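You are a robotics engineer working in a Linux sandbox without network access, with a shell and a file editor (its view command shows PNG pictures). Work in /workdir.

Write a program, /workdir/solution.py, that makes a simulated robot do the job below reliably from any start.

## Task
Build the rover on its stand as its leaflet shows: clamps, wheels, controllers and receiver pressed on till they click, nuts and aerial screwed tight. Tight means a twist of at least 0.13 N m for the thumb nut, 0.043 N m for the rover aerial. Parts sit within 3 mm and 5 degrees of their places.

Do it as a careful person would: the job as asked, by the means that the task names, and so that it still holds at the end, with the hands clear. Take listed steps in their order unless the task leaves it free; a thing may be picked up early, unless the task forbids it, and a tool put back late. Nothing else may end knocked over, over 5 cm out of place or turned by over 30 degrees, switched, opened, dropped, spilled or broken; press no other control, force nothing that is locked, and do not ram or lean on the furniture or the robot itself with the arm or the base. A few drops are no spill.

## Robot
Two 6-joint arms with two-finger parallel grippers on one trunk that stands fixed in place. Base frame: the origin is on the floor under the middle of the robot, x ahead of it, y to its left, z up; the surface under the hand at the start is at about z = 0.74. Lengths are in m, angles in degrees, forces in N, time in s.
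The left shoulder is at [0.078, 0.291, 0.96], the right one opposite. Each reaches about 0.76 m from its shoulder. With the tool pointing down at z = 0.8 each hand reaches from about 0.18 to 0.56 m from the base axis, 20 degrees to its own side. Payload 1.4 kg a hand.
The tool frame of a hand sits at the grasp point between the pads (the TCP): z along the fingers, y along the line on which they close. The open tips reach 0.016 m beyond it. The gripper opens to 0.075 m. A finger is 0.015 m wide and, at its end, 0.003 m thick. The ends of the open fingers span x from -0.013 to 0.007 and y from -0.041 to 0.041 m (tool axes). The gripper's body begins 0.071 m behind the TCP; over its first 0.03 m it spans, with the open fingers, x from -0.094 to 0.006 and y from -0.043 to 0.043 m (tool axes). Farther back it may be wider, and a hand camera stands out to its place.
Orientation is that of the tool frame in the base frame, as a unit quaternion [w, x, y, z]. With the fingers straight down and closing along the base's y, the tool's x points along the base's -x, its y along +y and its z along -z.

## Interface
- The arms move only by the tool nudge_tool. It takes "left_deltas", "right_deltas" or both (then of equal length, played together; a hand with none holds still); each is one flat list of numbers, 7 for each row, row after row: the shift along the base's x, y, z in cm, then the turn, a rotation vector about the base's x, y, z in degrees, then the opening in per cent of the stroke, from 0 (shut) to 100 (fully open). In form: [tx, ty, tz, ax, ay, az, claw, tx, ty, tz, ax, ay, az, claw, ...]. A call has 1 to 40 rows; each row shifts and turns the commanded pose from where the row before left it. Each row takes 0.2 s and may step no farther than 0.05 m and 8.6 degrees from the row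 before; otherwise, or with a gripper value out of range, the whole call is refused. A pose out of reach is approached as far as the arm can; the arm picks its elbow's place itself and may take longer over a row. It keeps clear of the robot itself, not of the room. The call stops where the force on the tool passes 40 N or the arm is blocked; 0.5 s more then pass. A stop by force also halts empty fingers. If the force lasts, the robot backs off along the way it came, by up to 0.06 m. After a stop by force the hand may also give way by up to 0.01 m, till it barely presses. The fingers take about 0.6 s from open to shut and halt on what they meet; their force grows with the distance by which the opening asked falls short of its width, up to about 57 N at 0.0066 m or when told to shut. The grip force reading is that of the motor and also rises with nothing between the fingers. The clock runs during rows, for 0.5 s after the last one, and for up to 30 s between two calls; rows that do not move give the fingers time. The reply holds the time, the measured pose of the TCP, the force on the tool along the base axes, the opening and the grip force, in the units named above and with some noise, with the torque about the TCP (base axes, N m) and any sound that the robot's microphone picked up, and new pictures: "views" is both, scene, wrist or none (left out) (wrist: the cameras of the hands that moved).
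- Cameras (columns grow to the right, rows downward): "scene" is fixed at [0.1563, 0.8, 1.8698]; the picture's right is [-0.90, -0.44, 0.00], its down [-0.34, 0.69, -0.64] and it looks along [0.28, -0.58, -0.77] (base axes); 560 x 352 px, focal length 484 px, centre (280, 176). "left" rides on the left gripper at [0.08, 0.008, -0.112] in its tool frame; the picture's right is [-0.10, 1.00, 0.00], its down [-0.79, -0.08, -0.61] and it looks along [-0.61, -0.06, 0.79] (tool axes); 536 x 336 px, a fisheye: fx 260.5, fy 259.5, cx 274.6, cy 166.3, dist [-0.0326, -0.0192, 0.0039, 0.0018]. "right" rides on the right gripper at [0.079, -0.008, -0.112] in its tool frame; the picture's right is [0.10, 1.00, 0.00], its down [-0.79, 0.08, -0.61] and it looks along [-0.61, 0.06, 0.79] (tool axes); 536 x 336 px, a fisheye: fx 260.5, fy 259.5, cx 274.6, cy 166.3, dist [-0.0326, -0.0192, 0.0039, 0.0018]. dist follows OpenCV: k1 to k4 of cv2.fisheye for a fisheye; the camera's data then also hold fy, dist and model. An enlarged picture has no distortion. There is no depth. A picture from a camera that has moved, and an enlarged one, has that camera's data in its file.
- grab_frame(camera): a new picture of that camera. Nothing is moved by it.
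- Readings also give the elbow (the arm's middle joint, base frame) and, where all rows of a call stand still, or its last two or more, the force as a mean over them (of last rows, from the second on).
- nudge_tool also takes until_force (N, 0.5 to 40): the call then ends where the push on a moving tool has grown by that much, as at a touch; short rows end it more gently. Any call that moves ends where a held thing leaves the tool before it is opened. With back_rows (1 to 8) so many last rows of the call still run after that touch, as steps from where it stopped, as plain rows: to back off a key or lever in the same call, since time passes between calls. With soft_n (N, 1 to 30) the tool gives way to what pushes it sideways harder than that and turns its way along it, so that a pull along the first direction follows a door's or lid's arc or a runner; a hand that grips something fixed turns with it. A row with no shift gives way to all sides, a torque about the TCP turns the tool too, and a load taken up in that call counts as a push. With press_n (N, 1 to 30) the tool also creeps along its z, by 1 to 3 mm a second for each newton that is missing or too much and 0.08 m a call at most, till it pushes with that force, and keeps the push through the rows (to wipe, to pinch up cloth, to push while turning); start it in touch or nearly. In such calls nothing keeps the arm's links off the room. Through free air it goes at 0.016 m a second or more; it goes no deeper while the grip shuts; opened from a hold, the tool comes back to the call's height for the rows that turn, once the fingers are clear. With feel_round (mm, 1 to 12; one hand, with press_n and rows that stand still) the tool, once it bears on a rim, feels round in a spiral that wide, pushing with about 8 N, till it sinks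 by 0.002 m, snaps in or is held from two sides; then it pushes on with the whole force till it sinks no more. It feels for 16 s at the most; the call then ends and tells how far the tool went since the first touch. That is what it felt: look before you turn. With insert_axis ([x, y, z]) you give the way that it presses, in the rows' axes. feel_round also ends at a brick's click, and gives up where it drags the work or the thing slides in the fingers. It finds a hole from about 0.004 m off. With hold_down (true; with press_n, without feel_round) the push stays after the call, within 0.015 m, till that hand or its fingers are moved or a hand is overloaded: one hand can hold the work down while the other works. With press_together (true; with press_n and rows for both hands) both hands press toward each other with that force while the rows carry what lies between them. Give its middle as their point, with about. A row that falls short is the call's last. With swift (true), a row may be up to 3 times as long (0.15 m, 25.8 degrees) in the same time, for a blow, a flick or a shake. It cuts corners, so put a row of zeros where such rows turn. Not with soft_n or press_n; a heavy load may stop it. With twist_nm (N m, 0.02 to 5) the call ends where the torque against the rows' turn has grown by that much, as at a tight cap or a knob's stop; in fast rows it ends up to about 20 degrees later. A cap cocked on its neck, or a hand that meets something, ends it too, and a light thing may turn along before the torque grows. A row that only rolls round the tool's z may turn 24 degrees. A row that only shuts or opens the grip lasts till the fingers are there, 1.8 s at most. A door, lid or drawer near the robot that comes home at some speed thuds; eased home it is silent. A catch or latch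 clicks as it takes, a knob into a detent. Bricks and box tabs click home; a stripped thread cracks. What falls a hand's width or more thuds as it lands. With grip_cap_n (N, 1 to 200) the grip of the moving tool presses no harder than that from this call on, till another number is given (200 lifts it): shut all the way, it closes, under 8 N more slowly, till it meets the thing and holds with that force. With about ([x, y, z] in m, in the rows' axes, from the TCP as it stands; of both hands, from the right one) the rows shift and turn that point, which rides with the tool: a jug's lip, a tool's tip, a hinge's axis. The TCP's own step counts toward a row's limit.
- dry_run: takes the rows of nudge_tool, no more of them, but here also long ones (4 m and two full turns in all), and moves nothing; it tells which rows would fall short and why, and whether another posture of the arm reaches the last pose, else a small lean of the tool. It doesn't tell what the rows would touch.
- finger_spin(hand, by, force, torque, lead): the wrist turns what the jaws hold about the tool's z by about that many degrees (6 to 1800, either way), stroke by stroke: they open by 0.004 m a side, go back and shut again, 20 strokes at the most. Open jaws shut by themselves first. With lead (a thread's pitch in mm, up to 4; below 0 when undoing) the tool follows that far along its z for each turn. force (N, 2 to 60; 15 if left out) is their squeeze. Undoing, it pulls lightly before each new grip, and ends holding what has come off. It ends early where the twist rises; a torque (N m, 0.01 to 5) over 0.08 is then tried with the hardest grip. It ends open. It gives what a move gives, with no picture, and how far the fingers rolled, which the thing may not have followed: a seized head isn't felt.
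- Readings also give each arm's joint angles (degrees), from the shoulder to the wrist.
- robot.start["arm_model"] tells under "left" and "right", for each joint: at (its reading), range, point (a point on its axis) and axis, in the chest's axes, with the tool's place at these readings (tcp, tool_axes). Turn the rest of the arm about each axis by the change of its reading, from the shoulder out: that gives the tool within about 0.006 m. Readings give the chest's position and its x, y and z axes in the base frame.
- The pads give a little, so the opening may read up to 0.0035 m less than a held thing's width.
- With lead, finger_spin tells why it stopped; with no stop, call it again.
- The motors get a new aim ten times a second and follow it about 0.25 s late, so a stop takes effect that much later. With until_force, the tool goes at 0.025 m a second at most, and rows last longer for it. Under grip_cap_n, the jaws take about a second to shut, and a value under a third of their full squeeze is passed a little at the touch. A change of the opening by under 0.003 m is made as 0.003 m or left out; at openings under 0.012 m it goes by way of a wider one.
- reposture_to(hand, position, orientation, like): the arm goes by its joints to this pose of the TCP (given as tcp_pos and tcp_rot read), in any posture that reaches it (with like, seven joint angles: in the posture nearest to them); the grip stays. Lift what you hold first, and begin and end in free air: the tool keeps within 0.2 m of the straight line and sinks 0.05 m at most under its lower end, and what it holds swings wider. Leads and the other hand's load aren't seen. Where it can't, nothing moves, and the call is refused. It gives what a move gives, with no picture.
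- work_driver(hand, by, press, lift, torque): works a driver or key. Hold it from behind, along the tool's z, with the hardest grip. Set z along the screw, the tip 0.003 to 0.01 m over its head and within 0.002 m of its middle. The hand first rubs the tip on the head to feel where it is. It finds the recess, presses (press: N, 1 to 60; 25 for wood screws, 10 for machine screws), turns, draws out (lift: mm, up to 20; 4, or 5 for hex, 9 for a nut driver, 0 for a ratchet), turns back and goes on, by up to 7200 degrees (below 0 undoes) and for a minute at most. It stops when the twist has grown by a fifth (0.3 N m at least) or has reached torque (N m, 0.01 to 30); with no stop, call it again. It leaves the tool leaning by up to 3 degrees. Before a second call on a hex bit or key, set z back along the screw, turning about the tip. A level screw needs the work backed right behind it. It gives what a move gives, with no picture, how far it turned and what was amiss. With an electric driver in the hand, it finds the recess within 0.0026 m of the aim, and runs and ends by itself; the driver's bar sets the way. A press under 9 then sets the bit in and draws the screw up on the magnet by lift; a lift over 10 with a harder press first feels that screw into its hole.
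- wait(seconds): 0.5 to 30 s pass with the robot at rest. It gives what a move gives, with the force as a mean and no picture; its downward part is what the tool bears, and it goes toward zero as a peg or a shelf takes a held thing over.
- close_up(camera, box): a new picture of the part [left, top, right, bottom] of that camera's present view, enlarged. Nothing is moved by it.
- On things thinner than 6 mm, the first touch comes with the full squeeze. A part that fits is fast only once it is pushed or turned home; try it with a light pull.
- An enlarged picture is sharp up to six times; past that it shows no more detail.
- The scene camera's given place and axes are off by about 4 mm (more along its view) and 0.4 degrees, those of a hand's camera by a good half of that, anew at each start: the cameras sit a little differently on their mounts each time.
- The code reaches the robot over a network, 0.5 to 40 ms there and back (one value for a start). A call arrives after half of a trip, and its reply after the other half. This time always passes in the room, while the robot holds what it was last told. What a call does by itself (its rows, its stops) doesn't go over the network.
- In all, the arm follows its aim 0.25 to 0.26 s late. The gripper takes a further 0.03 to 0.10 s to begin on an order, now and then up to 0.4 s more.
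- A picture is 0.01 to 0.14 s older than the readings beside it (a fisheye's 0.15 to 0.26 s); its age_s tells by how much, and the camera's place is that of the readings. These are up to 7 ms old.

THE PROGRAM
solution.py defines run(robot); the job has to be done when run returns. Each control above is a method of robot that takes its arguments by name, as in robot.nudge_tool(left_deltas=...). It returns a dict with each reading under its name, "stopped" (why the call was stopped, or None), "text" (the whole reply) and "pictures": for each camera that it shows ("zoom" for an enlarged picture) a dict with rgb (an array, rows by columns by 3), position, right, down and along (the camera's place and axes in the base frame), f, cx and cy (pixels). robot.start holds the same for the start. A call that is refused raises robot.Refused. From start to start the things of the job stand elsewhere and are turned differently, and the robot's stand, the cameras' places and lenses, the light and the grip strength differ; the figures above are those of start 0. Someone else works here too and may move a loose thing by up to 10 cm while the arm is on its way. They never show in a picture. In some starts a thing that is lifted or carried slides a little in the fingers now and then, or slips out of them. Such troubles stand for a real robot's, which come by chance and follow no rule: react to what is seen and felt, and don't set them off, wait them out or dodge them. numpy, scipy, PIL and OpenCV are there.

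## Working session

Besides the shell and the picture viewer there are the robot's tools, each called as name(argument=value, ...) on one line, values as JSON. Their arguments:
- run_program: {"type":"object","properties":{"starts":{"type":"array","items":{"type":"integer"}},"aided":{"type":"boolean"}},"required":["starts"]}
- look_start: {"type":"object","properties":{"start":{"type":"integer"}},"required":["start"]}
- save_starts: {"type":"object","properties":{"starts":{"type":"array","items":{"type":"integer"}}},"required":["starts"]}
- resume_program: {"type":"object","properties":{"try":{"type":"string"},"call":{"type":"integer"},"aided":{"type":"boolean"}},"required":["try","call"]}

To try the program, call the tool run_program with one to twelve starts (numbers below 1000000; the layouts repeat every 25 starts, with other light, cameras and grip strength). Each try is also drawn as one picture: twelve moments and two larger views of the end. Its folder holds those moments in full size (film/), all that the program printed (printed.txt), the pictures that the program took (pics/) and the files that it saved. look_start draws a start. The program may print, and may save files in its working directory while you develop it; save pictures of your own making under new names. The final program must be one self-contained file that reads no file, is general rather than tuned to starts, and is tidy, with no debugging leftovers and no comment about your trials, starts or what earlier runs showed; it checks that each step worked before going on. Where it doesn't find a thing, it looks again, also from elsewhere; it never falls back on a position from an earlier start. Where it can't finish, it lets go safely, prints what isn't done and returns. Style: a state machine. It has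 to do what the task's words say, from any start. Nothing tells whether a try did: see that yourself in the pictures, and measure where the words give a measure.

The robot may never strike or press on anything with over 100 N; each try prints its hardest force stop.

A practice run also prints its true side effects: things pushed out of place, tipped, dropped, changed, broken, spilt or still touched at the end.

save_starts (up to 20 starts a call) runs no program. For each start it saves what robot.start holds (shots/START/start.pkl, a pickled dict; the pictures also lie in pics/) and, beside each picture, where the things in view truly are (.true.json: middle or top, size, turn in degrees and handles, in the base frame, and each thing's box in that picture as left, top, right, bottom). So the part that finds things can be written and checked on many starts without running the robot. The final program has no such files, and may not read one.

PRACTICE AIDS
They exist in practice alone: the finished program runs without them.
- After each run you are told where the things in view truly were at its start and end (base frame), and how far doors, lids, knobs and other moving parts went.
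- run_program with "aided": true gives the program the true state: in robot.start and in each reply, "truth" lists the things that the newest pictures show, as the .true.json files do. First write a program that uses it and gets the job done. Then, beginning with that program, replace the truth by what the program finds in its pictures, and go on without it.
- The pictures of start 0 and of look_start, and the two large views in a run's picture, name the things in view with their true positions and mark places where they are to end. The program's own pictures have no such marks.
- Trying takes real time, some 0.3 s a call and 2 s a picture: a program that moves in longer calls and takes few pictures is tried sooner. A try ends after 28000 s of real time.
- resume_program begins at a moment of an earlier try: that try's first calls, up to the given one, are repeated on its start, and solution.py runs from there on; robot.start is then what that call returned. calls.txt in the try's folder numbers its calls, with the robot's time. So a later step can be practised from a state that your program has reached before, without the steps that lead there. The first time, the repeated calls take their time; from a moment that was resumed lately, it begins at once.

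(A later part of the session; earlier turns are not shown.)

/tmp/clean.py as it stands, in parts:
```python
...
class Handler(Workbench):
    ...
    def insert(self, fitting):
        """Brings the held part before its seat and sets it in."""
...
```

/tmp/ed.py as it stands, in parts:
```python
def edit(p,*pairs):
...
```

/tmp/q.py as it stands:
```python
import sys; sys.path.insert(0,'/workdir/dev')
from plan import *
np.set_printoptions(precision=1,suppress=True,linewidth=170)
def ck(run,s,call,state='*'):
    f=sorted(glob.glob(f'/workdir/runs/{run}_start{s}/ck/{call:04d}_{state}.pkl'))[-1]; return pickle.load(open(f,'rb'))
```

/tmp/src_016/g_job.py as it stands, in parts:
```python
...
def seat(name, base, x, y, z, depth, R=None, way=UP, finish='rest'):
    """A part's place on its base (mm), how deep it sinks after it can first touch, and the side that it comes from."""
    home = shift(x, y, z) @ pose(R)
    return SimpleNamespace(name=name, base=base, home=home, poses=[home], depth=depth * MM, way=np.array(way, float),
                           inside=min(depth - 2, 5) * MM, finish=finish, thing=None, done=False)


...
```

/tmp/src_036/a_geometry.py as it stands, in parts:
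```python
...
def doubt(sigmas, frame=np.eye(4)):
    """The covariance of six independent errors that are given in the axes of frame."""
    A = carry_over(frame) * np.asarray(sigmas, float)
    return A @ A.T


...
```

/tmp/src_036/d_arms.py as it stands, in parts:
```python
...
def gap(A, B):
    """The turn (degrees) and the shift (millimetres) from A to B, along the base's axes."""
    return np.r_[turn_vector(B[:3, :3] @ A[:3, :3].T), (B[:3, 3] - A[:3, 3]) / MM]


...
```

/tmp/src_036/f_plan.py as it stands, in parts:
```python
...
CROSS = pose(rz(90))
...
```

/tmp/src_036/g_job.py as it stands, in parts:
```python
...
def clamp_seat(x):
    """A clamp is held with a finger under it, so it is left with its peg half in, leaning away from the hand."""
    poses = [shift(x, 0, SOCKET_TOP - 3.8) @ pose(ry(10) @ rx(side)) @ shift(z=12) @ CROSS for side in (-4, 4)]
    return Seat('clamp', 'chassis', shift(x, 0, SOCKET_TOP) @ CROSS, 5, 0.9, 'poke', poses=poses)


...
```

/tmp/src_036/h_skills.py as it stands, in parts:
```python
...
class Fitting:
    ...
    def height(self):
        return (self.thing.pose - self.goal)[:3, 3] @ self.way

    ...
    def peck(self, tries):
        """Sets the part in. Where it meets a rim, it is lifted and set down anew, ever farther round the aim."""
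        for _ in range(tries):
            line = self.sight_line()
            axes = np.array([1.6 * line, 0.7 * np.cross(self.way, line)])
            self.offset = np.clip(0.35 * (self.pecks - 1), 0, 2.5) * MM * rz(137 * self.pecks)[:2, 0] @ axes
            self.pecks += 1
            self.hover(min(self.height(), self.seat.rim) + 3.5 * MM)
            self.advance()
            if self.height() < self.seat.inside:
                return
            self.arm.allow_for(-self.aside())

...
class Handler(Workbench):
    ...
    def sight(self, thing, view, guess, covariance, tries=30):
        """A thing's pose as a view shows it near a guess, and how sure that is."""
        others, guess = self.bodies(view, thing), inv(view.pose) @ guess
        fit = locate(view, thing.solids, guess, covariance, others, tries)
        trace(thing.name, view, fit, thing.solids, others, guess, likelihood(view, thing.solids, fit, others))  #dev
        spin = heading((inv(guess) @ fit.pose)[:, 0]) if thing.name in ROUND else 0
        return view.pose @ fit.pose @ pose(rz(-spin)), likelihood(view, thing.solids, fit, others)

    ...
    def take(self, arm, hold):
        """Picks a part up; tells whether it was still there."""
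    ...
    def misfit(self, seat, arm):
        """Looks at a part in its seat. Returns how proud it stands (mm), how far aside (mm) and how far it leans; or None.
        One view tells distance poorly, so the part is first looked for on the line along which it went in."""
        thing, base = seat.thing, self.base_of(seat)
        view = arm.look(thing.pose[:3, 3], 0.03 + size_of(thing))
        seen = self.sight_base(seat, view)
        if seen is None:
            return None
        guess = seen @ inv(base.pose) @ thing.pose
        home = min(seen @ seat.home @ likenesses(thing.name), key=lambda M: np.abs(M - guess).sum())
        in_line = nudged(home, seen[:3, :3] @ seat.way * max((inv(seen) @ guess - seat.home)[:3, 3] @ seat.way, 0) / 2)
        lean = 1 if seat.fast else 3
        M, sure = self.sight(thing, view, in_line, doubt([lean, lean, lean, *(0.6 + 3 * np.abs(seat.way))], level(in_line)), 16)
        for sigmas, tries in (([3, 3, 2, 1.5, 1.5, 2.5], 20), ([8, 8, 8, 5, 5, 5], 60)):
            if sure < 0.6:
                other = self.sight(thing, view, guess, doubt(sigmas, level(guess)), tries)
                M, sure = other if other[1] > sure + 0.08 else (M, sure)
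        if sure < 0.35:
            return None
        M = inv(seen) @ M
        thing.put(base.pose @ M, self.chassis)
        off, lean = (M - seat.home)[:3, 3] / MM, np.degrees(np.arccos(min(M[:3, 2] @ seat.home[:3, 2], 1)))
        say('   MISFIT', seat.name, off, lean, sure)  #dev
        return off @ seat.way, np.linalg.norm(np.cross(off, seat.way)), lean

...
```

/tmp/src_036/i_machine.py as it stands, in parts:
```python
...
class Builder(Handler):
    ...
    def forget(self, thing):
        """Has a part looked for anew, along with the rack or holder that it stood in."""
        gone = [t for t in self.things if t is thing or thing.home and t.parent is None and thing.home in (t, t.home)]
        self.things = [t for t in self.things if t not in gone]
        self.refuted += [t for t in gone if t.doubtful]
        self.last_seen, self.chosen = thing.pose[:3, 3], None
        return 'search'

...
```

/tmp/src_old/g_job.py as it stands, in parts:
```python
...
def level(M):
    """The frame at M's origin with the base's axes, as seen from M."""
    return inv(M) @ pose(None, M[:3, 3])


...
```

```bash
cd /workdir; cat src/i_machine.py
```

```text
from h_skills import *  #dev


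# ---------------------------------------------------------------- the state machine

MOST_STATES_A_STEP = 60
MOST_SETBACKS_A_STEP = 8
MOST_FASTENINGS = 4
FASTENABLE = {'screw': (4.5, 90), 'click': (2.8, 6.5)}  # how far aside (mm) and aslant a part may sit to be fastened


class Builder(Handler):
    """Each state is a method that does one stage of the work and returns the name of the next state."""

    def __init__(self, robot):
        super().__init__(robot)
        self.state, self.ready, self.visits, self.tidied = 'survey', False, 0, []
        self.seat = self.carry = self.fitting = self.watcher = self.chosen = self.last_seen = None
        self.fastenings = self.searches = self.setbacks = 0

    @property
    def mishaps(self):
        return Trouble, self.robot.Refused, ValueError, IndexError, ArithmeticError, cv2.error

    def run(self):
        while self.state != 'end':
            self.visits += 1
            if self.visits > MOST_STATES_A_STEP or self.setbacks > MOST_SETBACKS_A_STEP:
                self.state = 'finish'
            say('STATE', self.state, self.seat and self.seats.index(self.seat), self.seat and self.seat.name); checkpoint(self, self.state)  #dev
            try:
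                self.state = getattr(self, 'do_' + self.state)()
            except self.mishaps as trouble:
                say('TROUBLE', trouble, '' if isinstance(trouble, Trouble) else 'CRASH' + __import__('traceback').format_exc())  #dev
                print(f'Setback: {trouble}')
                self.setbacks += 1
                self.state = 'recover'
        undone = [seat.name for seat in self.seats if not seat.done]
        print('Not done: ' + ', '.join(undone) if undone else 'The rover is built.')

    def forget(self, thing):
        """Has a part looked for anew, along with the rack or holder that it stood in."""
        gone = [t for t in self.things if t is thing or thing.home and t.parent is None and thing.home in (t, t.home)]
        self.things = [t for t in self.things if t not in gone]
        self.refuted += [t for t in gone if t.doubtful]
        self.last_seen, self.chosen = thing.pose[:3, 3], None
        return 'search'

    def do_survey(self):
        for choice in range(2):
            if not self.frame:
                self.look_from_above(choice)
        for y in (0, 0.1, -0.1):
            if not self.frame:
                self.look_round(BENCH_MIDDLE + (0, y))
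                self.things = self.frame[:]  # an uncalibrated hand places the rest too roughly
        return 'calibrate' if self.frame else 'finish'

    def do_calibrate(self):
        for arm in self.arms:
            if len(arm.calibration.sights) < 4 and self.calibrate(arm) < 4 and self.calibrate(arm) < 2:
                return 'finish'
        self.sweep(KINDS)
        self.ready = True
        return 'tidy'

    def do_tidy(self):
        """At the outset and before the wheels go on, doubtful finds are checked and awkward parts are dragged clear."""
        self.visits = self.searches = self.setbacks = 0
        parts = [t for name in GRIPS for t in self.loose(name) if t.rest is not None and not t.home]
        for thing in sorted(parts, key=lambda t: stretch(t.pose[:3, 3])):
            suspect = thing.doubtful or thing.spread > 5 and self.missing()
            if self.tidied.count(thing.name) < 8 and (suspect or self.awkward(thing)):
                self.tidied.append(thing.name)
                self.chosen = thing
                return 'drag'
        return 'choose'

    def do_choose(self):
        last, self.seat = self.seat, next((seat for seat in self.seats if not seat.done), None)
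        if last and self.seat and (last.name, self.seat.name) == ('clamp', 'wheel'):
            self.seat, self.tidied = None, []
            return 'tidy'
        self.visits = self.fastenings = self.searches = self.setbacks = 0
        self.chosen = None
        for arm in self.arms:
            arm.tried = []
        return 'plan' if self.seat else 'finish'

    def do_search(self):
        names = [self.seat.name] if self.seat else self.missing()
        if self.last_seen is not None:
            self.look_round(self.last_seen)
        self.last_seen, self.searches = None, self.searches + 1
        if self.searches % 2 == 0:
            self.sweep(names)
        if {*names, *CONTENTS} & set(self.missing()):
            self.look_from_above(self.searches - 1)
        self.sweep(names)
        return 'plan' if not self.seat or self.loose(self.seat.name) else 'finish'

    def do_plan(self):
        if not self.seat:
            return 'tidy'
        parts = self.stuck(self.seat.name) or self.loose(self.seat.name)
        if not parts:
            return 'search'
        this_side = [t for t in parts if (t.pose - self.chassis.pose)[1, 3] * self.seat.way[1] > 0]
        choices = [[self.chosen] if self.chosen else [], this_side, parts]
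        self.carry = next(filter(None, (self.route(choice, self.seat) for choice in choices if choice)), None)
        if not self.carry:
            self.chosen = min(parts, key=lambda t: stretch(t.pose[:3, 3]))
            lying = all(t.rest is not None and not t.home for t in parts)
            if lying and any(target.can_take(self.arms) for target in self.targets(self.seat)):
                return 'drag'
            return self.forget(self.chosen) if self.searches < 2 else 'finish'
        thing, inspected = self.carry.take.thing, self.carry.take.thing is self.chosen
        say('   ROUTE', self.carry.arm.hand, self.carry.take.width / MM, 'staged' if self.carry.staged else '', self.carry.cost, thing.pose[:3, 3] / MM)  #dev
        self.chosen = thing
        return 'take' if inspected and thing.spread < 3 else 'inspect'

    def do_inspect(self):
        return 'plan' if self.inspect(self.chosen, self.carry) else self.forget(self.chosen)

    def do_drag(self):
        if self.chosen.spread > 3:
            return 'plan' if self.inspect(self.chosen) else self.forget(self.chosen)
        return self.forget(self.chosen) if self.drag(self.arms, self.chosen, Probe()) else 'rake'

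    def do_rake(self):
        """A part that no finger gets to is dragged with the tyre of a wheel, which is then put back."""
        self.carry = self.rake_for(self.chosen)
        arm, hold = self.carry.arm, self.carry.take
        if hold.thing.spread > 3:
            return 'rake' if self.inspect(hold.thing, self.carry) else self.forget(hold.thing)
        if not self.take(arm, hold):
            return self.forget(hold.thing)
        self.drag([arm], self.chosen, Probe(arm.load.local))
        self.lay_down(arm, hold)
        return self.forget(self.chosen)

    def do_take(self):
        if not self.take(self.carry.arm, self.carry.take):
            return self.forget(self.chosen)
        return 'stage' if self.carry.staged else 'fit'

    def do_stage(self):
        self.lay_down(self.carry.arm, self.carry.leave)
        self.chosen.home, self.chosen.rest = None, KINDS[self.chosen.name].rests[0]
        return 'plan'

    def do_fit(self):
        arm, seat = self.carry.arm, self.seat
        self.fitting = fitting = Fitting(arm, seat, self.carry.leave, self.base_of(seat).pose)
        arm.clicked = False
        self.insert(fitting)
        if seat.name == 'wheel':
            arm.sag = arm.sag * (1, 0, 1) - MM * fitting.way
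        seat.thing, seat.fast, self.watcher, self.fitting = arm.load, arm.clicked or seat.finish == 'rest', arm, None
        arm.tried = []
        self.let_go(arm, self.carry.leave.opening, self.chassis)
        return 'check'

    def do_check(self):
        seat, thing = self.seat, self.seat.thing
        misfit = self.misfit(seat, self.watcher)
        most_aside, most_lean = FASTENABLE.get(seat.finish, (10, 90))
        if not misfit or misfit[1] > min(most_aside, 3.5) or not seat.fast and (self.fastenings or misfit[2] > most_lean):
            misfit = self.second_look(seat) or misfit
        locked, spent = seat.fast and seat.finish != 'rest', self.fastenings == MOST_FASTENINGS
        if not misfit and not locked:
            seat.thing = None
            return self.forget(thing)
        proud, aside, lean = misfit or (0, 0, 0)
        slack = 1.8 if locked or seat.fast and spent else 1 if seat.fast else 0.7 * spent
        if max(abs(proud) / 2.4, aside / 2.6, lean / 4.5) < slack:
            return 'accept'
        if proud < 18 and (locked or aside < most_aside and lean < most_lean) and not spent:
            return 'fasten'
        if locked:
            return 'finish'
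        thing.put(thing.pose)
        thing.home, thing.rest, seat.thing, self.chosen, self.fastenings = None, None, None, thing, 0
        return 'plan'

    def do_accept(self):
        seat = self.seat
        if not seat.fast:
            print(f'The {seat.name} is in its place, but it was not felt or heard to go home.')
        seat.thing.put(self.base_of(seat).pose @ seat.home, self.chassis)
        seat.done = True
        self.frame += [seat.thing] if seat.name == 'deck' else []
        return 'choose'

    def do_fasten(self):
        seat = self.seat
        self.fastenings += 1
        if seat.finish == 'screw':
            self.watcher, seat.fast = self.screw(seat)
        elif seat.finish == 'squeeze' and self.fastenings != 3:
            self.watcher = self.squeeze(seat)
        else:
            self.watcher = self.poke(seat, (2, 4) if seat.finish == 'rest' else PRESSES)
        seat.fast |= seat.finish != 'screw' and self.watcher.clicked
        return 'check'

    def do_recover(self):
        """Frees the hands: a part that is still held goes back to where it was taken, or to its staging place."""
        if not self.ready:
            return 'survey'
        arm, fitting, self.fitting = self.carry and self.carry.arm, self.fitting, None
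        if arm and arm.load:
            thing = arm.load
            arm.send([], 3)
            if arm.width < 0.55 * self.carry.take.width:
                thing.put(thing.pose)
                arm.load, thing.home = None, None
                self.back_off()
                return self.forget(thing)
            if fitting and fitting.height() < self.seat.rim + 0.004:
                arm.line(nudged(arm.pose, fitting.way * (self.seat.rim + 0.006 - fitting.height())), 0.005)
            if self.carry.staged:
                return 'stage'
            self.lay_down(arm, self.carry.take)
        else:
            self.back_off()
        return 'check' if self.seat and self.seat.thing else 'plan'

    def back_off(self):
        for arm in self.arms:
            if arm.pose[2, 3] < TABLE + 0.12 and not arm.load:
                arm.open_to(min(arm.width + 0.008, STROKE))
                arm.line(nudged(arm.pose, HOVER * way_out(arm.pose)), 0.008, 2)

    def do_finish(self):
        """Lays down what is still held and takes the hands clear."""
        for arm in self.arms * 3:
            with contextlib.suppress(*self.mishaps):
                if arm.load:
                    self.lay_down(arm, self.carry.leave if self.carry.staged else self.carry.take)
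                self.back_off()
                self.park(arm)
        return 'end'


def run(robot):
    Builder(robot).run()
```

```bash
cd /workdir; cat /tmp/cl.py; python /tmp/cl.py 2>&1 | tail -80; cat /tmp/t11.py; cat dev/resume.txt; cat dev/full.py
```

```text
import glob,re,numpy as np
for f in sorted(glob.glob('/workdir/runs/03[246]_start*/log.txt')):
    L=open(f).read().split('\n'); i=0
    while i<len(L):
        if re.search(r'STATE fit [45] clamp',L[i]):
            j=i+1; out=[]
            while 'STATE' not in L[j]:
                m=re.search(r'(advance|pushed  \(3,\)|aim) (-?[\d.]+) \[ *(-?[\d.]+) +(-?[\d.]+)',L[j])
                if m: out.append(f'{m.group(1)[:2]}{float(m.group(2)):.1f}'+(f'({float(m.group(3)):.0f},{float(m.group(4)):.0f})' if m.group(1)=='aim' else ''))
                j+=1
            k=j; mis=[]
            while k<len(L) and 'STATE accept' not in L[k] and 'STATE plan' not in L[k]:
                m=re.search(r'MISFIT clamp \[([^\]]*)\] ([\d.]+) ([\d.]+)',L[k])
                if m: mis.append('[%s|%.0f|%s]'%(','.join('%.0f'%float(x) for x in m.group(1).split()),float(m.group(2)),m.group(3)[1:]))
                if 'STATE fasten' in L[k]: mis.append('F')
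                k+=1
            print(f[14:17],f[23:26].strip('/'),L[i].split()[-2],' '.join(out[1:])[:110],' '.join(mis)[:110]); i=k
        i+=1
032 12 4 ai12.3(0,0) ad2.4 ad-0.6 ai-2.5(-1,-0) [-0,0,1|3|.64] F [-0,-0,-0|0|.76]
032 12 5 ai9.1(3,1) ad1.9 ad1.8 pu1.2 ad1.6 pu-0.5 ai1.6(-3,1) ad4.7 pu4.6 ad5.8 pu5.5 ad2.9 ad2.9 pu-2.8 ai-5.8(8,2) a [-0,-0,-0|3|.66] F [-0,-0,0|1|.71]
032 13 4 ai11.9(-0,-0) ad3.5 pu1.6 ad2.7 pu1.2 ad3.6 pu1.9 ad3.2 pu1.2 ai-1.6(-1,1) [-0,-0,1|2|.66] F [-1,-0,0|1|.69]
032 13 5  
032 13 5 ai10.8(-1,0) ad4.7 ad2.6 pu-4.8 ai-4.4(1,-1) [-0,0,1|2|.72] F [1,1,-2|2|.88]
032 14 4 ai10.1(-0,-0) ad1.9 ad1.8 pu-3.4 ai-2.3(-1,0) [0,0,1|3|.63] F [-0,-0,-0|0|.67]
032 14 5 ai10.7(5,-2) ad2.3 ad2.1 pu2.2 ad2.2 pu1.9 ad2.4 pu1.6 ad2.1 pu1.4 ad2.1 pu1.5 ai0.0(4,-0) [0,0,1|2|.73] F [-0,0,0|1|.7]
032 15 4 ai7.6(-2,2) ad3.0 ad2.3 pu-4.2 ai-2.5(-0,0) [0,-0,1|3|.68] F [0,0,-1|1|.74]
032 15 5 ai11.7(-1,0) ad4.8 pu4.3 ad4.7 pu-2.1 ai-2.0(-2,-0) [-0,-0,1|2|.73] F [-0,-0,-0|1|.73]
032 16 4 ai8.4(-2,-3) ad2.8 ad2.8 pu-2.2 ai-0.2(2,-0) [0,0,1|3|.61] F [-1,-0,0|1|.65]
032 16 5 ai10.8(-3,-2) ad1.7 ad-0.8 ai-4.1(2,1) [-0,0,2|1|.68] F [0,0,-1|1|.78]
032 17 4 ai9.1(-1,1) ad5.0 pu3.5 ad4.2 pu2.6 ad4.1 pu1.3 ad2.1 pu-4.2 ai-2.3(-1,1) [0,0,1|3|.63] F [-0,-0,-0|1|.71]
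032 17 5 ai9.9(-0,0) ad0.3 ai-2.5(0,-1) [-0,0,1|4|.72] F [1,1,-2|2|.96]
032 18 4 ai11.2(1,-1) ad3.7 ad-0.1 ai-2.4(-1,0) [0,0,1|1|.7] F [0,-1,1|0|.82]
032 18 5 ai11.4(0,0) ad2.5 ad2.3 pu-3.0 ai-2.3(-1,0) [-1,-0,1|2|.7] F [-0,-0,-0|1|.73]
032 19 4 ai9.3(-0,3) ad4.1 ad2.9 pu-4.4 ai-2.3(-1,1) [0,0,1|2|.7] F [0,0,-0|1|.63]
032 19 5 ai10.5(1,2) ad1.4 ad1.7 pu-2.4 ai-2.2(-1,1) [0,0,1|2|.68] F [0,0,-1|1|.87]
032 20 4 ai9.9(0,2) ad2.7 ad1.9 pu1.0 ad2.8 pu-3.6 ai-2.2(-1,1) [0,0,1|2|.67] F [0,-0,1|0|.85]
032 20 5 ai10.8(-2,0) ad4.4 ad4.0 pu-2.1 ai-2.9(-1,0) [-0,-0,1|3|.68] F [-0,-0,-0|1|.73]
032 21 4 ai9.5(1,-5) ad0.7 ai-2.9(1,0) [0,-0,1|3|.66] F [-0,-0,-0|1|.7]
032 21 5 ai11.6(1,2) ad1.6 ad-1.5 ai-1.6(-2,1) [-0,0,1|2|.69] F [-0,-0,0|1|.73]
032 22 4 ai11.2(-2,-1) ad2.9 ad2.3 pu-2.8 ai-1.8(-5,-0) [0,0,1|3|.68] F [0,-0,-0|1|.66]
032 22 5 ai11.6(-1,2) ad2.6 ad2.5 pu-3.2 ai-2.0(-0,0) [-0,0,1|3|.67] F [1,1,-1|2|.88]
032 23 4 ai9.6(-2,0) ad2.6 ad2.4 pu1.4 ad3.6 pu2.0 ad3.4 pu1.5 ad2.4 pu0.8 ai-2.4(-1,1) [0,0,1|3|.63] F [0,0,-1|1|.78]
032 23 5 ai9.7(-3,-1) ad3.1 ad2.6 pu0.7 ai-2.9(2,1) [1,-0,-1|2|.61] F [-1,-0,1|1|.73]
034 100 4 ai10.0(-0,2) ad2.5 ad2.7 pu-4.4 ai-2.3(-2,1) [0,0,1|3|.68] F [0,0,0|1|.71] [-0,0,1|1|.77] F [-0,-0,-0|0|.69]
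034 100 5 ai9.1(-1,-1) ad1.3 ad-0.7 ai-0.3(0,-2) [0,-0,1|2|.7] F [-0,1,-2|3|.9]
034 101 4 ai10.2(-3,-0) ad3.5 ad2.9 pu-3.4 ai-2.2(-1,-1) [-0,-0,1|2|.67] F [0,0,0|1|.71] [-0,0,1|1|.78] F [-1,0,0|1|.71]
034 101 5 ai10.9(-1,-1) ad0.5 ai-3.4(0,1) [1,0,1|2|.71] F [-1,0,0|1|.69]
034 102 4 ai9.8(-2,0) ad3.4 ad3.7 pu2.5 ad2.3 pu0.6 ai-2.0(-1,1) [0,0,1|2|.62] F [0,0,0|1|.73] [-1,-0,1|1|.78] F [-1,0,0|1|.73]
034 102 5 ai10.5(-0,0) ad2.1 ad2.1 pu-3.5 ai-3.0(-0,-0) [1,-0,1|2|.7] F [-0,-0,0|0|.7]
034 103 4 ai9.2(-3,-1) ad2.2 ad0.4 ai-2.5(-1,-0) [-0,-0,1|2|.64] F [-0,0,-0|0|.66]
034 103 5 ai10.9(-2,3) ad2.5 ad2.7 pu-1.0 ai-4.1(6,-3) [-0,-0,1|2|.71] F [-0,0,0|1|.75]
034 104 4 ai9.1(-2,-1) ad3.9 ad3.5 pu-4.3 ai-2.4(-1,-1) [-0,-0,1|2|.64] F [-0,-0,-0|0|.67]
034 104 5 ai9.1(5,-2) ad2.0 ad1.3 pu0.9 ad1.2 pu0.7 ai1.3(2,-3) ad1.7 ad1.8 pu1.6 ad1.7 pu1.5 ad1.9 pu1.5 ad2.4 pu1.3 ai [0,0,0|2|.81] F [-1,0,0|1|.77]
034 105 4 ai10.8(-1,1) ad3.4 ad2.7 pu-3.4 ai-3.0(-1,0) [0,0,1|2|.64] F [-1,-0,0|1|.71]
034 105 5 ai11.0(-1,-1) ad2.0 ad0.6 ai0.5(-1,0) [-0,0,1|2|.67] F [1,1,-2|2|.88]
034 106 4 ai9.7(-2,1) ad3.7 ad2.6 pu-5.5 ai-2.4(-1,1) [0,0,1|3|.66] F [-0,-0,-0|1|.7]
034 106 5 ai10.9(-1,3) ad1.4 ad-0.9 ai-2.3(-0,-1) [0,0,1|2|.68] F [0,1,-1|1|.9]
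034 108 4 ai10.5(-2,1) ad2.8 ad2.5 pu-3.2 ai-2.4(-2,-1) [0,-0,1|2|.67] F [-0,0,-0|1|.74]
034 108 5 ai9.8(1,-1) ad2.8 ad1.6 pu-3.3 ai-2.8(-0,0) [-0,-0,1|2|.69] F [-0,-0,-0|1|.72]
034 109 4 ai9.8(-0,-1) ad2.5 ad1.5 pu-3.9 ai-2.7(1,0) [0,-0,1|2|.65] F [0,0,-1|1|.73]
034 109 5 ai12.1(-1,1) ad2.6 ad-1.3 ai-2.2(-0,0) [-0,1,1|2|.65] F [1,0,-1|1|.76]
034 116 4 ai9.5(-4,-2) ad4.5 pu3.3 ad3.7 pu3.1 ad3.9 pu3.0 ad4.1 pu3.6 ad4.4 ad3.7 pu2.8 ai4.2(2,2) ad3.4 ad2.5 pu-2.9 a [-0,-0,1|2|.68] F [-1,-0,0|0|.73]
034 116 5 ai11.1(-3,-1) ad1.6 ad2.0 pu-3.3 ai-3.1(-0,1) [1,0,1|3|.7] F [1,1,-2|2|.85]
034 99 4 ai9.4(-1,0) ad-0.1 ai-2.5(-1,-0) [0,-0,1|2|.64] F [0,0,-1|1|.66]
034 99 5 ai10.7(-5,3) ad6.4 pu6.2 ad6.1 pu5.6 ad7.9 pu5.6 ad6.2 pu5.3 ad6.5 pu6.3 ai7.1(1,1) ad7.2 pu7.0 ad6.2 pu5.5 ad 
034 99 5 ai8.7(-0,-0) ad-0.5 ai-3.3(-1,1) [0,0,1|3|.74] F [-0,0,1|1|.71]
036 110 4 ai8.3(-3,2) ad2.1 ad-1.4 ai-2.5(-0,0) [0,0,1|2|.64] F [0,-0,-1|1|.62]
036 110 5 ai7.8(7,2) ad1.6 ad1.6 pu1.2 ad1.2 pu0.8 ai0.3(7,2) [4,-1,9|11|.58] [0,-1,8|6|.41] F [7,1,-3|7|.61] [7,1,-3|9|.59] F [12,2,-4|16|.63] [11,0,4|37|.85]
036 111 4 ai11.0(-1,1) ad3.5 ad2.6 pu-4.2 ai-2.3(-1,1) [0,0,1|3|.63] F [0,-0,-2|2|.94]
036 111 5 ai10.7(-2,-0) ad3.1 ad2.7 pu-2.3 ai-2.8(-2,0) [-0,0,1|3|.62] F [-0,-0,0|0|.69]
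036 112 4 ai7.5(-2,-5) ad4.4 ad4.2 pu0.9 ad3.6 pu1.6 ad2.6 pu-3.7 ai-2.2(-2,-1) [0,-0,1|3|.58] F [0,0,-1|1|.73]
036 112 5 ai8.3(2,-1) ad1.6 ad1.4 pu-1.0 ai1.0(-2,0) ad3.2 pu-2.9 ai-2.1(-2,1) [-0,0,1|2|.67] F [-0,-0,-0|1|.79]
036 113 4 ai10.4(-2,-2) ad2.2 ad1.6 pu-3.1 ai-2.0(-3,2) [0,0,1|3|.68] F [-1,-0,0|0|.64]
036 113 5 ai7.0(1,1) ad1.5 ad1.0 pu-4.1 ai-1.3(4,1) [0,0,-1|3|.64] F [0,0,-1|1|.83]
036 114 4 ai9.5(-2,-1) ad5.1 pu-3.3 ai-2.2(-1,0) [-0,0,1|3|.64] F [-0,-0,-0|0|.68]
036 114 5 ai8.6(4,-0) ad2.0 ad1.9 pu0.9 ad1.8 pu1.0 ad1.6 ad1.6 pu0.9 ai4.2(-7,2) ad6.3 pu5.5 ad5.2 pu3.6 ad2.4 pu-2.3 a [0,0,1|1|.75] F [0,-0,-1|2|.78]
036 115 4 ai9.4(-1,2) ad-0.4 ai-2.4(-1,0) [1,0,1|3|.67] F [0,0,-1|1|.78]
036 115 5 ai11.0(-2,1) ad0.6 ai-1.5(-2,-1) [-0,-0,1|2|.69] F [-1,-0,0|1|.71]
036 117 4 ai10.9(-1,1) ad2.0 ad-1.8 ai-2.3(-1,1) [-0,0,1|3|.64] F [-1,-0,0|1|.71]
036 117 5 ai10.8(1,-1) ad2.3 ad2.2 pu-2.3 ai-1.9(-1,0) [-0,0,1|2|.68] F [1,1,-2|2|.89]
036 118 4 ai10.7(-3,0) ad3.0 ad-0.5 ai-2.5(-3,-0) [0,-0,1|2|.64] F [0,-1,1|1|.83]
036 118 5 ai9.2(4,0) ad1.4 ad1.1 pu1.1 ad1.3 pu0.8 ai3.8(-6,2) ad4.5 pu4.2 ad4.8 pu4.7 ad3.9 ad3.3 pu-2.8 ai-3.2(-0,1) [1,0,-0|2|.68] F [-0,-0,-0|1|.73]
036 119 4 ai9.8(-0,1) ad3.0 ad-1.9 ai-2.4(-1,1) [0,0,1|3|.62] F [0,0,-1|1|.75]
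036 119 5 ai11.6(-1,1) ad3.9 pu-3.1 ai-2.1(-1,1) [0,0,1|2|.64] F [1,1,-3|2|.95]
036 120 4 ai7.9(1,3) ad3.5 pu-3.7 ai-2.4(-1,1) [0,0,1|3|.64] F [0,-1,1|0|.84]
036 120 5 ai12.0(-2,-2) ad5.6 pu5.2 ad5.7 pu5.4 ad5.5 pu5.4 ai6.1(-1,-0) ad7.2 pu6.7 ad5.7 pu4.8 ad7.0 pu7.1 ai7.3(-2,0) [-0,0,1|2|.66] F [-0,-0,-0|0|.74]
036 121 4 ai9.8(-1,-2) ad3.6 ad3.7 pu1.9 ad4.0 pu2.0 ad3.3 pu1.7 ai2.8(-1,-0) ad4.1 pu3.8 ad3.5 pu-2.1 ai-1.8(-0,-0) [-0,-0,1|3|.63] F [-0,0,-0|0|.7]
036 121 5 ai11.9(-0,2) ad5.2 pu4.8 ad5.7 pu5.0 ad5.4 pu4.8 ad5.7 pu5.1 ai5.5(1,-2) ad5.6 pu5.5 ad4.3 ad2.8 pu-2.1 ai-2.1 [-0,0,2|5|.95] F [-0,-0,0|0|.78]
036 123 4 ai10.7(-1,-1) ad2.4 ad2.5 pu-3.9 ai-2.1(-1,1) [0,-1,1|3|.61] F [0,0,-1|1|.83]
036 123 5 ai10.7(-0,1) ad2.7 ad1.9 pu1.3 ad2.2 pu1.7 ad2.0 pu-3.2 ai-2.5(-0,0) [0,-0,1|1|.69] F [-0,-0,0|1|.71]
exec(open('/tmp/q.py').read())
import time
w=ck('036',110,340,'check'); seat=w.seat; thing=seat.thing
for n in ('0341','0343','0358','0360','0373'):
    t=pickle.load(open(f'/workdir/runs/036_start110/tr/{n}_clamp.pkl','rb')); c=pickle.load(open(f'/workdir/runs/036_start110/tr/{n}_chassis.pkl','rb'))
    v=View(t['rgb'],t['f'],t['centre'],t['pose']); seen=t['pose']@c['fit']
    others=w.bodies(v,thing)+[(fingers(round(t['width'],4)),t['tool'])]
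    guess=seen@thing.local
    for sig,tries in (([8,8,8,5,5,5],60),([16,16,8,6,6,5],60),([16,16,8,6,6,5],150),([20,20,10,7,7,5],200)):
        t0=time.time(); fit=locate(v,thing.solids,inv(v.pose)@guess,doubt(sig,level(guess)),others,tries)
        M=inv(seen)@v.pose@fit.pose
        print(n,sig,tries,round(fit.found,2),round(likelihood(v,thing.solids,fit,others),2),(M-seat.home)[:3,3]/MM,round(np.degrees(np.arccos(M[2,2]))),round(time.time()-t0,1))
017/0167
025/0184
import sys; sys.path.insert(0,'/workdir/dev')
from harness import *
from i_machine import *
ONLY={}
def run(robot):
    choose,finish=Builder.do_choose,Builder.do_finish
    def do_choose(self):
        for i,s in enumerate(self.seats): s.done|=i not in ONLY.get(start_no()%25,range(18))
        return choose(self)
    def do_finish(self):
        if self.seat and not self.seat.done and self.seat.name!='deck':
            say('SKIPPED',self.seats.index(self.seat),self.seat.name); print('SKIPPED',self.seats.index(self.seat),self.seat.name)
            self.seat.done=True; self.visits=self.setbacks=0
            if any(a.load for a in self.arms): finish(self)
            return 'choose'
        return finish(self)
    Builder.do_choose,Builder.do_finish=do_choose,do_finish
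    begin(robot,Builder).run()
```

```bash
cd /workdir; sed -n 266,280p src/h_skills.py; cat dev/build.py; cat dev/harness.py
```

```text
        arm, thing = view.arm, view.arm.load
        if self.in_sight(arm, arm.pose, thing) < 0.15:
            return
        at, pitch = inv(thing.gripped) @ pose(None, PAD), 1 if thing.name in THREADS else 3
        best = self.sight(thing, view, arm.pose @ thing.gripped, doubt([0.7, pitch, 0.7, 1, 0.5, 1], at), 15)
        for sigmas, tries, below, gain in (([1.2, 6, 1.2, 2.5, 0.7, 2.5], 20, 0.85, 0.04), ([2, 10, 2, 4, 1, 4], 50, 0.45, 0.06)):
            if best[1] < below:
                slid = self.sight(thing, view, thing.pose, doubt(sigmas, at), tries)
                far = np.linalg.norm(gap(thing.pose @ at, slid[0] @ at)[3:]) > 2.5 * sigmas[3]
                if slid[1] > max(best[1] + gain + 0.15 * far, 0.36):
                    best, thing.gripped = slid, inv(arm.pose) @ slid[0]
        if best[1] > 0.28:
            thing.put(best[0], arm)

    def draw_back(self, arm, opening):
import glob,re,sys
parts=[]
for f in sorted(glob.glob('/workdir/src/[a-z]_*.py')):
    parts.append(''.join(l for l in open(f) if not l.rstrip().endswith('#dev')).strip('\n'))
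open(sys.argv[1],'w').write('\n\n\n'.join(parts)+'\n')
"""Development only: traces, checkpoints."""
import re,sys,os,pickle,time,builtins,json
sys.path.insert(0,'/workdir/src'); sys.path.insert(0,'/workdir/dev')
from dv import *
class Link:
    def __init__(s,robot,calls=0): s.robot=robot; s.calls=calls; s.start=robot.start; s.Refused=robot.Refused; s.t=robot.start['t']; s.log=[]
    def __getattr__(s,name):
        if name.startswith('__'): raise AttributeError(name)
        def call(**k):
            r=getattr(s.robot,name)(**k); s.calls+=1; s.t=r.get('t',s.t)
            if r.get('stopped'): say('   !',name,'stopped:',r.get('stopped'))
            for line in str(r.get('text','')).split('\n'):
                bare=re.sub(r'[-\d.]+','#',line)[:200]
                if not re.match('t:|left|right|chest|truth|stopped|stops so|# times',bare): say('   TEXT',line[:300])
            if r.get('truth'): H.truth=r['truth']
            return r
        return call
    def __reduce__(s): return (int,(s.calls,))
H=SimpleNamespace(truth=[],lines=set(),link=None,n=0,pictures=True)
def say(*a):
    with open('log.txt','a') as f: print(f'[{H.link.calls} {H.link.t:.0f}s]' if H.link else '',*[np.round(x,2) if isinstance(x,(float,np.ndarray,np.floating)) else x for x in a],file=f)
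def trace(tag,view,fit,solids,others,guess,sure=0.0):
    H.n+=1; name=f'{H.link.calls:04d}_{tag}' if H.link else f'x{H.n}_{tag}'
    while os.path.exists(f'tr/{name}.jpg'): name=name[:4]+'x'+name[4:]
    d=gap_(view.pose@guess,view.pose@fit.pose)
    say('  see',tag,'found',fit.found,'sure',sure,'surprise',round(fit.surprise,1),'moved',d)
    if H.pictures:
        os.makedirs('tr',exist_ok=True)
        Image.fromarray(draw(view,[(solids,fit.pose)],others,scale=1,text=f'{name} {fit.found:.2f}')).save(f'tr/{name}.jpg',quality=88)
        pickle.dump(dict(rgb=view.rgb,f=view.f,centre=view.centre,pose=view.pose,fit=fit.pose,guess=guess,tool=getattr(view,'tool',None),width=getattr(view,'width',None)),open(f'tr/{name}.pkl','wb'))
def gap_(A,B): return np.r_[turn_vector(B[:3,:3]@A[:3,:3].T),(B[:3,3]-A[:3,3])/MM]
def keep(name,x): pickle.dump(x,open(name+'.pkl','wb'))
def checkpoint(job,label):
    os.makedirs('ck',exist_ok=True); pickle.dump(job,open(f'ck/{H.link.calls:04d}_{label}.pkl','wb'))
builtins.say,builtins.trace,builtins.keep,builtins.checkpoint=say,trace,keep,checkpoint
def start_no(): return int(os.getcwd().split('_start')[1].split('_')[0].split('/')[0])
def truth(*names):
    for t in H.truth:
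        if any(n in str(t.get('name')) for n in names): say('   TRUTH',{k:v for k,v in t.items() if k not in('size','box','handles','boxes')})
def begin(robot,cls):
    """A fresh job, or the one saved at the moment that this run resumes from."""
    if robot.start['t']>0:
        best=None
        for f in sorted(glob.glob('/workdir/runs/*/ck/*.pkl'),key=os.path.getmtime):
            if f.split('/')[3].split('_start')[1].split('_')[0]==os.getcwd().split('_start')[1].split('_')[0] and f.split('/')[3][:3]+'/'+f.split('/')[-1][:4] in open('/workdir/dev/resume.txt').read().split(): best=f
        job=pickle.load(open(best,'rb')); H.link=Link(robot,job.robot); job.robot=H.link
        for a in job.arms: a.robot=H.link
        say('resumed',best)
        return job
    H.link=Link(robot); return cls(H.link)
```

```bash
cd /workdir/dev; cat > /tmp/e1.py <<'EOF'
from ed import edit
edit('g_job.py',("@ CROSS, 5, 0.9, 'poke'","@ CROSS, 5, -0.7, 'poke'"))
edit('h_skills.py',
("            if self.height() < self.seat.inside:\n                return\n            self.arm.allow_for","            if self.height() < max(self.seat.inside, MM):\n                return\n            self.arm.allow_for"),
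("""        for sigmas, tries in (([3, 3, 2, 1.5, 1.5, 2.5], 20), ([8, 8, 8, 5, 5, 5], 60)):
            if sure < 0.6:
                other = self.sight(thing, view, guess, doubt(sigmas, level(guess)), tries)
                M, sure = other if other[1] > sure + 0.08 else (M, sure)
""","""        enough = 0.6
        for sigmas, tries in (([3, 3, 2, 1.5, 1.5, 2.5], 20), ([8, 8, 8, 5, 5, 5], 60), ([20, 20, 10, 7, 7, 5], 200)):
            if sure < enough:
                other = self.sight(thing, view, guess, doubt(sigmas, level(guess)), tries)
                if other[1] > sure + 0.08 and np.linalg.norm(gap(guess, other[0])[3:]) < 22:
                    M, sure = other
                    enough = 0.75 if np.linalg.norm(gap(home, M)[:2]) > 6 else enough
"""))
edit('i_machine.py',
("FASTENABLE = {'screw': (4.5, 90), 'click': (2.8, 6.5)}  # how far aside (mm) and aslant a part may sit to be fastened",
 "FASTENABLE = {'screw': (4.5, 90), 'click': (2.8, 6.5), 'poke': (10, 18)}  # how far aside (mm) and aslant a part may sit"),
("""        if not self.take(self.carry.arm, self.carry.take):
            return self.forget(self.chosen)
        return 'stage' if self.carry.staged else 'fit'
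""","""        if self.take(self.carry.arm, self.carry.take):
            return 'stage' if self.carry.staged else 'fit'
        if self.chosen.rest is not None:
            return self.forget(self.chosen)
        self.chosen.spread = 5.0
        return 'plan'
"""),
("        thing.home, thing.rest, seat.thing, self.chosen, self.fastenings = None, None, None, thing, 0\n",
 "        thing.home, thing.rest, thing.spread = None, None, 5.0\n        seat.thing, self.chosen, self.fastenings = None, thing, 0\n"))
EOF
python /tmp/e1.py 2>&1 || PYTHONPATH=. python /tmp/e1.py; cd /workdir; grep -n "def gap" -A8 src/*.py; grep -n "class Thing" -A45 src/e_world.py; ls runs/036_start110/ck | sed -n 1,60p | tr '\n' ' '
```

```text
src/d_arms.py:31:def gap(A, B):
src/d_arms.py-32-    """The turn (degrees) and the shift (millimetres) from A to B, along the base's axes."""
src/d_arms.py-33-    return np.r_[turn_vector(B[:3, :3] @ A[:3, :3].T), (B[:3, 3] - A[:3, 3]) / MM]
src/d_arms.py-34-
src/d_arms.py-35-
src/d_arms.py-36-def beyond(M, x):
src/d_arms.py-37-    """The pose whose gap from M is x."""
src/d_arms.py-38-    return pose(turn_matrix(x[:3]) @ M[:3, :3], M[:3, 3] + x[3:] * MM)
src/d_arms.py-39-
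47:class Thing:
48-    """A thing that lies loose (on the table or in its home, in one of its rests), or rides on a parent: the chassis or
49-    an arm. Its spread (mm) tells how well its place is known, its evidence how sure it is which way round it lies."""
50-
51-    def __init__(self, name, M, merit=0.0, rest=None):
52-        self.name, self.local, self.parent, self.merit, self.rest = name, M, None, merit, rest
53-        self.home, self.gripped, self.spread = None, None, 8.0
54-        self.evidence = 0.0 if name in ALIKE_BOTH_WAYS else np.inf
55-
56-    @property
57-    def pose(self):
58-        return self.local if self.parent is None else self.parent.pose @ self.local
59-
60-    @property
61-    def solids(self):
62-        return MODELS[self.name]
63-
64-    @property
65-    def doubtful(self):
66-        return self.merit < 0.45 and self.spread > 5 and not self.home
67-
68-    def put(self, M, parent=None):
69-        self.parent, self.local = parent, M if parent is None else inv(parent.pose) @ M
70-
71-
72-def with_contents(name):
73-    return MODELS[name] + [s.moved(M) for inner, M in CONTENTS.get(name, []) for s in MODELS[inner]]
74-
75-
76-def stretch(point):
77-    """How far a point lies from the nearer shoulder, as seen from above."""
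78-    return min(np.linalg.norm(point[:2] - shoulder(hand)[:2]) for hand in SIDE)
79-
80-
81-def within_reach(point):
82-    return stretch(point) < 0.8 and (point[:2] > WORK_AREA[0]).all() and (point[:2] < WORK_AREA[1]).all()
83-
84-
85-def blobs(view, paint, height, areas, others):
86-    """The places on the table of the patches of a paint that have the right size and belong to nothing known."""
87-    mask = (view.busy() if paint == 'any' else view.paints()[PAINTS.index(paint)] > 0.5).astype(np.uint8)
88-    for solids, M in others:
89-        for s in solids:
90-            corners = move(M, s.corners)
91-            if corners[:, 2].min() > 0.01 and s.paint != 'wood':
92-                cv2.fillConvexPoly(mask, cv2.convexHull(np.round(view.pixel(corners)).astype(np.int32)), 0)
0000_survey.pkl 0013_calibrate.pkl 0062_drag.pkl 0062_tidy.pkl 0064_drag.pkl 0064_plan.pkl 0064_tidy.pkl 0066_drag.pkl 0066_plan.pkl 0066_tidy.pkl 0069_drag.pkl 0069_plan.pkl 0069_tidy.pkl 0080_search.pkl 0084_drag.pkl 0084_plan.pkl 0084_tidy.pkl 0088_drag.pkl 0088_plan.pkl 0088_tidy.pkl 0101_search.pkl 0104_choose.pkl 0104_inspect.pkl 0104_plan.pkl 0104_tidy.pkl 0106_plan.pkl 0106_take.pkl 0114_fit.pkl 0138_check.pkl 0140_accept.pkl 0140_choose.pkl 0140_inspect.pkl 0140_plan.pkl 0143_plan.pkl 0143_take.pkl 0151_fit.pkl 0175_check.pkl 0176_accept.pkl 0176_choose.pkl 0176_inspect.pkl 0176_plan.pkl 0179_plan.pkl 0179_take.pkl 0187_fit.pkl 0205_check.pkl 0206_accept.pkl 0206_choose.pkl 0206_inspect.pkl 0206_plan.pkl 0210_plan.pkl 0210_take.pkl 0220_fit.pkl 0238_check.pkl 0239_accept.pkl 0239_choose.pkl 0239_inspect.pkl 0239_plan.pkl 0242_plan.pkl 0242_take.pkl 0250_fit.pkl 
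```

```bash
cd /workdir; ls runs/036_start110/ck | sed -n 61,100p | tr '\n' ' '; echo 036/0340 > dev/resume.txt; sed 's/^ONLY={}/ONLY={10:[0,1,2,3,4,5]}/' dev/full.py > solution.py; python dev/build.py /tmp/clean.py && python -c "
import sys; sys.path.insert(0,'/tmp'); import clean; print('ok')"
```

```text
0267_check.pkl 0268_fasten.pkl 0282_check.pkl 0284_accept.pkl 0284_choose.pkl 0284_inspect.pkl 0284_plan.pkl 0286_plan.pkl 0286_take.pkl 0300_stage.pkl 0307_inspect.pkl 0307_plan.pkl 0310_plan.pkl 0310_take.pkl 0320_fit.pkl 0340_check.pkl 0343_fasten.pkl 0357_check.pkl 0360_fasten.pkl 0372_check.pkl 0375_plan.pkl 0375_take.pkl 0381_search.pkl 0401_inspect.pkl 0401_plan.pkl 0407_search.pkl 0415_inspect.pkl 0415_plan.pkl 0422_search.pkl 0464_inspect.pkl 0464_plan.pkl 0470_search.pkl 0481_drag.pkl 0481_plan.pkl 0488_search.pkl 0508_drag.pkl 0508_plan.pkl 0515_search.pkl 0624_choose.pkl 0624_drag.pkl ok
```

resume_program(try="036_start110", call=340)

```text
start 110: the program ran to its end; ended at 732 s after 59 calls; force stops 0; side effects: none; picture: runs/037_start110/film.png
truly, at the start (base frame, m): gear motor middle [0.348, -0.01, 0.75], turned 67.0 degrees; gear motor middle [0.603, -0.195, 0.75], turned 88.0 degrees; gear motor middle [0.607, 0.101, 0.75], turned 127.0 degrees; gear motor middle [0.513, -0.234, 0.75], turned 62.0 degrees; rover battery middle [0.763, 0.188, 0.749], turned -165.0 degrees; rover deck middle [0.553, -0.531, 0.747], turned -79.0 degrees; rover wheel middle [0.509, 0.178, 0.772], turned 122.0 degrees; rover wheel middle [0.422, -0.379, 0.772], turned 100.0 degrees; rover wheel middle [0.501, 0.23, 0.772], turned 122.0 degrees; rover wheel middle [0.417, -0.43, 0.772], turned 100.0 degrees; motor clamp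 middle [0.314, 0.199, 0.748], turned -114.0 degrees; thumb nut middle [0.457, 0.331, 0.746], turned 162.0 degrees; motor clamp middle [0.679, -0.154, 0.748], turned -105.0 degrees; thumb nut middle [0.582, -0.295, 0.746], turned 167.0 degrees; motor controller middle [0.387, -0.135, 0.748], turned -58.0 degrees; motor controller middle [0.449, -0.176, 0.748], turned 114.0 degrees
truly, at the end (base frame, m): gear motor middle [0.611, -0.041, 0.783], turned 125.0 degrees; gear motor middle [0.612, -0.11, 0.783], turned 56.0 degrees; gear motor middle [0.488, -0.041, 0.783], turned 125.0 degrees; gear motor middle [0.488, -0.11, 0.783], turned 56.0 degrees; rover battery middle [0.664, 0.241, 0.749], turned -164.0 degrees; rover deck middle [0.553, -0.531, 0.747], turned -79.0 degrees; rover wheel middle [0.509, 0.178, 0.772], turned 122.0 degrees; rover wheel middle [0.422, -0.379, 0.772], turned 100.0 degrees; rover wheel middle [0.501, 0.23, 0.772], turned 122.0 degrees; rover wheel middle [0.417, -0.43, 0.772], turned 100.0 degrees; motor clamp middle [0.612, -0.075, 0.792], turned 90.0 degrees; thumb nut middle [0.457, 0.331, 0.746], turned 162.0 degrees; motor clamp middle [0.488, -0.075, 0.792], turned 90.0 degrees; thumb nut middle [0.582, -0.295, 0.746], turned 167.0 degrees; motor controller middle [0.387, -0.135, 0.748], turned -58.0 degrees; motor controller middle [0.449, -0.176, 0.748], turned 114.0 degrees
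The rover is built.
```

```bash
cd /workdir; cut -c1-170 runs/037_start110/log.txt | grep -v "see chassis" | head -120
```

```text
[340 618s] resumed /workdir/runs/036_start110/ck/0340_check.pkl
[340 618s] STATE check 5 clamp
[341 618s]   see clamp found 0.49 sure 0.39 surprise 9.7 moved [ 4.92 -0.14  1.02  0.21 -0.35  9.11]
[341 618s]   see clamp found 0.61 sure 0.6 surprise 10.1 moved [ 0.11 -0.11 -1.24 -3.48 -2.71  1.33]
[341 618s]   see clamp found 0.59 sure 0.54 surprise 3.7 moved [ -1.15   7.4  -10.74   2.27  -4.68   0.57]
[341 618s]   see clamp found 0.78 sure 0.71 surprise 23.5 moved [-0.14 -4.85 -2.17 34.14 -6.26 -4.81]
[341 618s]    MISFIT clamp [ 3.89 -1.03  9.17] 10.74 0.6
[343 626s]   see clamp found 0.6 sure 0.46 surprise 22.8 moved [10.12  3.6   0.32  0.04 -1.73  3.36]
[343 626s]   see clamp found 0.6 sure 0.46 surprise 18.2 moved [-2.6  -3.91 -3.36 -5.11 -0.75  0.4 ]
[343 626s]   see clamp found 0.83 sure 0.82 surprise 13.4 moved [ 1.79 28.84  0.86 -1.66  0.23 -2.15]
[343 626s]    MISFIT clamp [ 2.23 -0.78  7.02] 39.14 0.82
[343 626s] STATE plan 5 clamp
[343 626s]    ROUTE right 8.8 staged 1.43 [493.35 -70.04 799.87]
[343 626s] STATE inspect 5 clamp
[345 637s]   see clamp found 0.7 sure 0.66 surprise 3.3 moved [-0.66 -3.44 -0.57  2.51  1.52 -0.82]
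[345 637s]    evidence clamp 2.41 0.77
[345 637s] STATE plan 5 clamp
[345 637s]    ROUTE right 8.8 staged 1.63 [495.86 -68.52 799.04]
[345 637s] STATE take 5 clamp
[348 648s]   see clamp found 0.88 sure 0.84 surprise 6.8 moved [-0.92  3.16 -0.91 -3.42 -1.65  1.65]
[348 648s]    evidence clamp 2.27 0.78
[350 652s]    grip 7.9 for 8.8 [-0.16 -0.   -0.15 -0.09  0.19  0.27]
[353 655s]   see clamp found 0.75 sure 0.7 surprise 1.9 moved [-0.24  0.09  0.01  1.1  -0.25 -0.38]
[353 655s]   see clamp found 0.76 sure 0.72 surprise 0.7 moved [ 0.18 -0.17  0.41  1.77  0.49 -0.92]
[353 655s] STATE stage 5 clamp
[355 660s]   see clamp found 0.87 sure 0.75 surprise 13.1 moved [ 1.51  0.83  0.45 -0.42  1.41 -2.78]
[355 660s]   see clamp found 0.88 sure 0.77 surprise 5.8 moved [ 1.93  1.2   0.25 -0.83  2.02 -2.13]
[360 667s] STATE plan 5 clamp
[360 667s]    ROUTE right 8.8  0.56 [ 358.7  -368.41  745.98]
[360 667s] STATE inspect 5 clamp
[363 670s]   see wheel found 0.78 sure 0.72 surprise 2.8 moved [-0.56  0.08  0.08 -2.02 -0.45  0.4 ]
[363 670s]    evidence wheel 1.5 0.0
[363 670s]   see clamp found 0.94 sure 0.89 surprise 8.0 moved [-0.02  1.04 -0.36 -2.37 -1.43  1.62]
[363 670s]    evidence clamp 2.28 0.76
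[363 670s] STATE plan 5 clamp
[363 670s]    ROUTE right 8.8  0.56 [ 356.33 -369.84  749.62]
[363 670s] STATE take 5 clamp
[366 674s]   see clamp found 0.95 sure 0.93 surprise 8.5 moved [ 0.23  1.11 -0.12  0.99  1.34  0.35]
[366 674s]    evidence clamp 2.26 0.9
[368 678s]    grip 7.9 for 8.8 [ 0.02 -0.09 -0.15 -0.36  0.62 -0.44]
[371 681s]   see clamp found 0.92 sure 0.85 surprise 2.9 moved [ 0.51  0.92  0.34 -0.09  0.04 -0.61]
[371 681s] STATE fit 5 clamp
[373 686s]   see clamp found 0.8 sure 0.73 surprise 9.3 moved [ 0.    0.96  4.31  1.41 -0.41 -0.58]
[373 686s]   see clamp found 0.82 sure 0.76 surprise 1.1 moved [-0.38  0.88 -0.29  1.05 -0.21 -0.36]
[373 686s]    aim 30.53 [-0.29 -3.18  0.  ] room 19.3 7.32
[375 688s]   see clamp found 0.72 sure 0.66 surprise 18.0 moved [ 0.57  1.37  3.46  4.01  0.04 -1.51]
[375 688s]   see clamp found 0.82 sure 0.74 surprise 2.1 moved [ 1.45  0.17  4.71  4.62  1.38 -1.26]
[375 688s]    aim 7.9 [4.82 1.22 0.  ] room 14.75 7.38
[377 692s]      advance 1.72 [0.6 0.6 0. ]
[378 694s]      advance 1.54 [0.81 0.92 0.  ]
[379 695s]      pushed  (3,) -0.24 [1.13 1.25 0.  ]
[382 696s]   see clamp found 0.68 sure 0.62 surprise 0.6 moved [ 0.15 -0.12  1.58  1.19  0.34  0.  ]
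[382 696s]   see clamp found 0.8 sure 0.77 surprise 11.4 moved [ 0.01 -0.04 -0.13  7.26 -1.06 -1.13]
[382 696s]    aim -0.29 [3.57 1.66 0.  ] room 13.6 7.26
[385 702s] STATE check 5 clamp
[386 702s]   see clamp found 0.71 sure 0.67 surprise 1.6 moved [-0.56 -2.41 -0.98 -0.14  0.02 -3.26]
[386 702s]    MISFIT clamp [-0.13  0.    0.6 ] 2.48 0.67
[386 702s] STATE fasten 5 clamp
[392 717s]      press [  0.   0. -12.] 0.0 [ 0.18 -0.31 -0.16  0.95  0.26  2.16] [2.8 2.4 5.4]
[393 719s]      press [  0.   0. -18.] 0.0 [-0.11  0.45 -0.22  1.24  0.31  1.71] [-4.3 -2.1  5.7]
[394 722s]    TEXT heard: snap
[394 722s]      press [  0.   0. -24.] 0.0 [-0.01 -0.01 -0.22  0.39  0.17  0.82] [-2.6 -0.7  5.8]
[397 726s] STATE check 5 clamp
[398 726s]   see clamp found 0.74 sure 0.7 surprise 1.9 moved [ 0.28  0.17 -0.18 -0.71 -0.35  0.66]
[398 726s]    MISFIT clamp [-0.71 -0.35  0.66] 0.32 0.7
[398 726s] STATE accept 5 clamp
[398 726s] STATE choose 5 clamp
[398 726s] STATE finish None None
```

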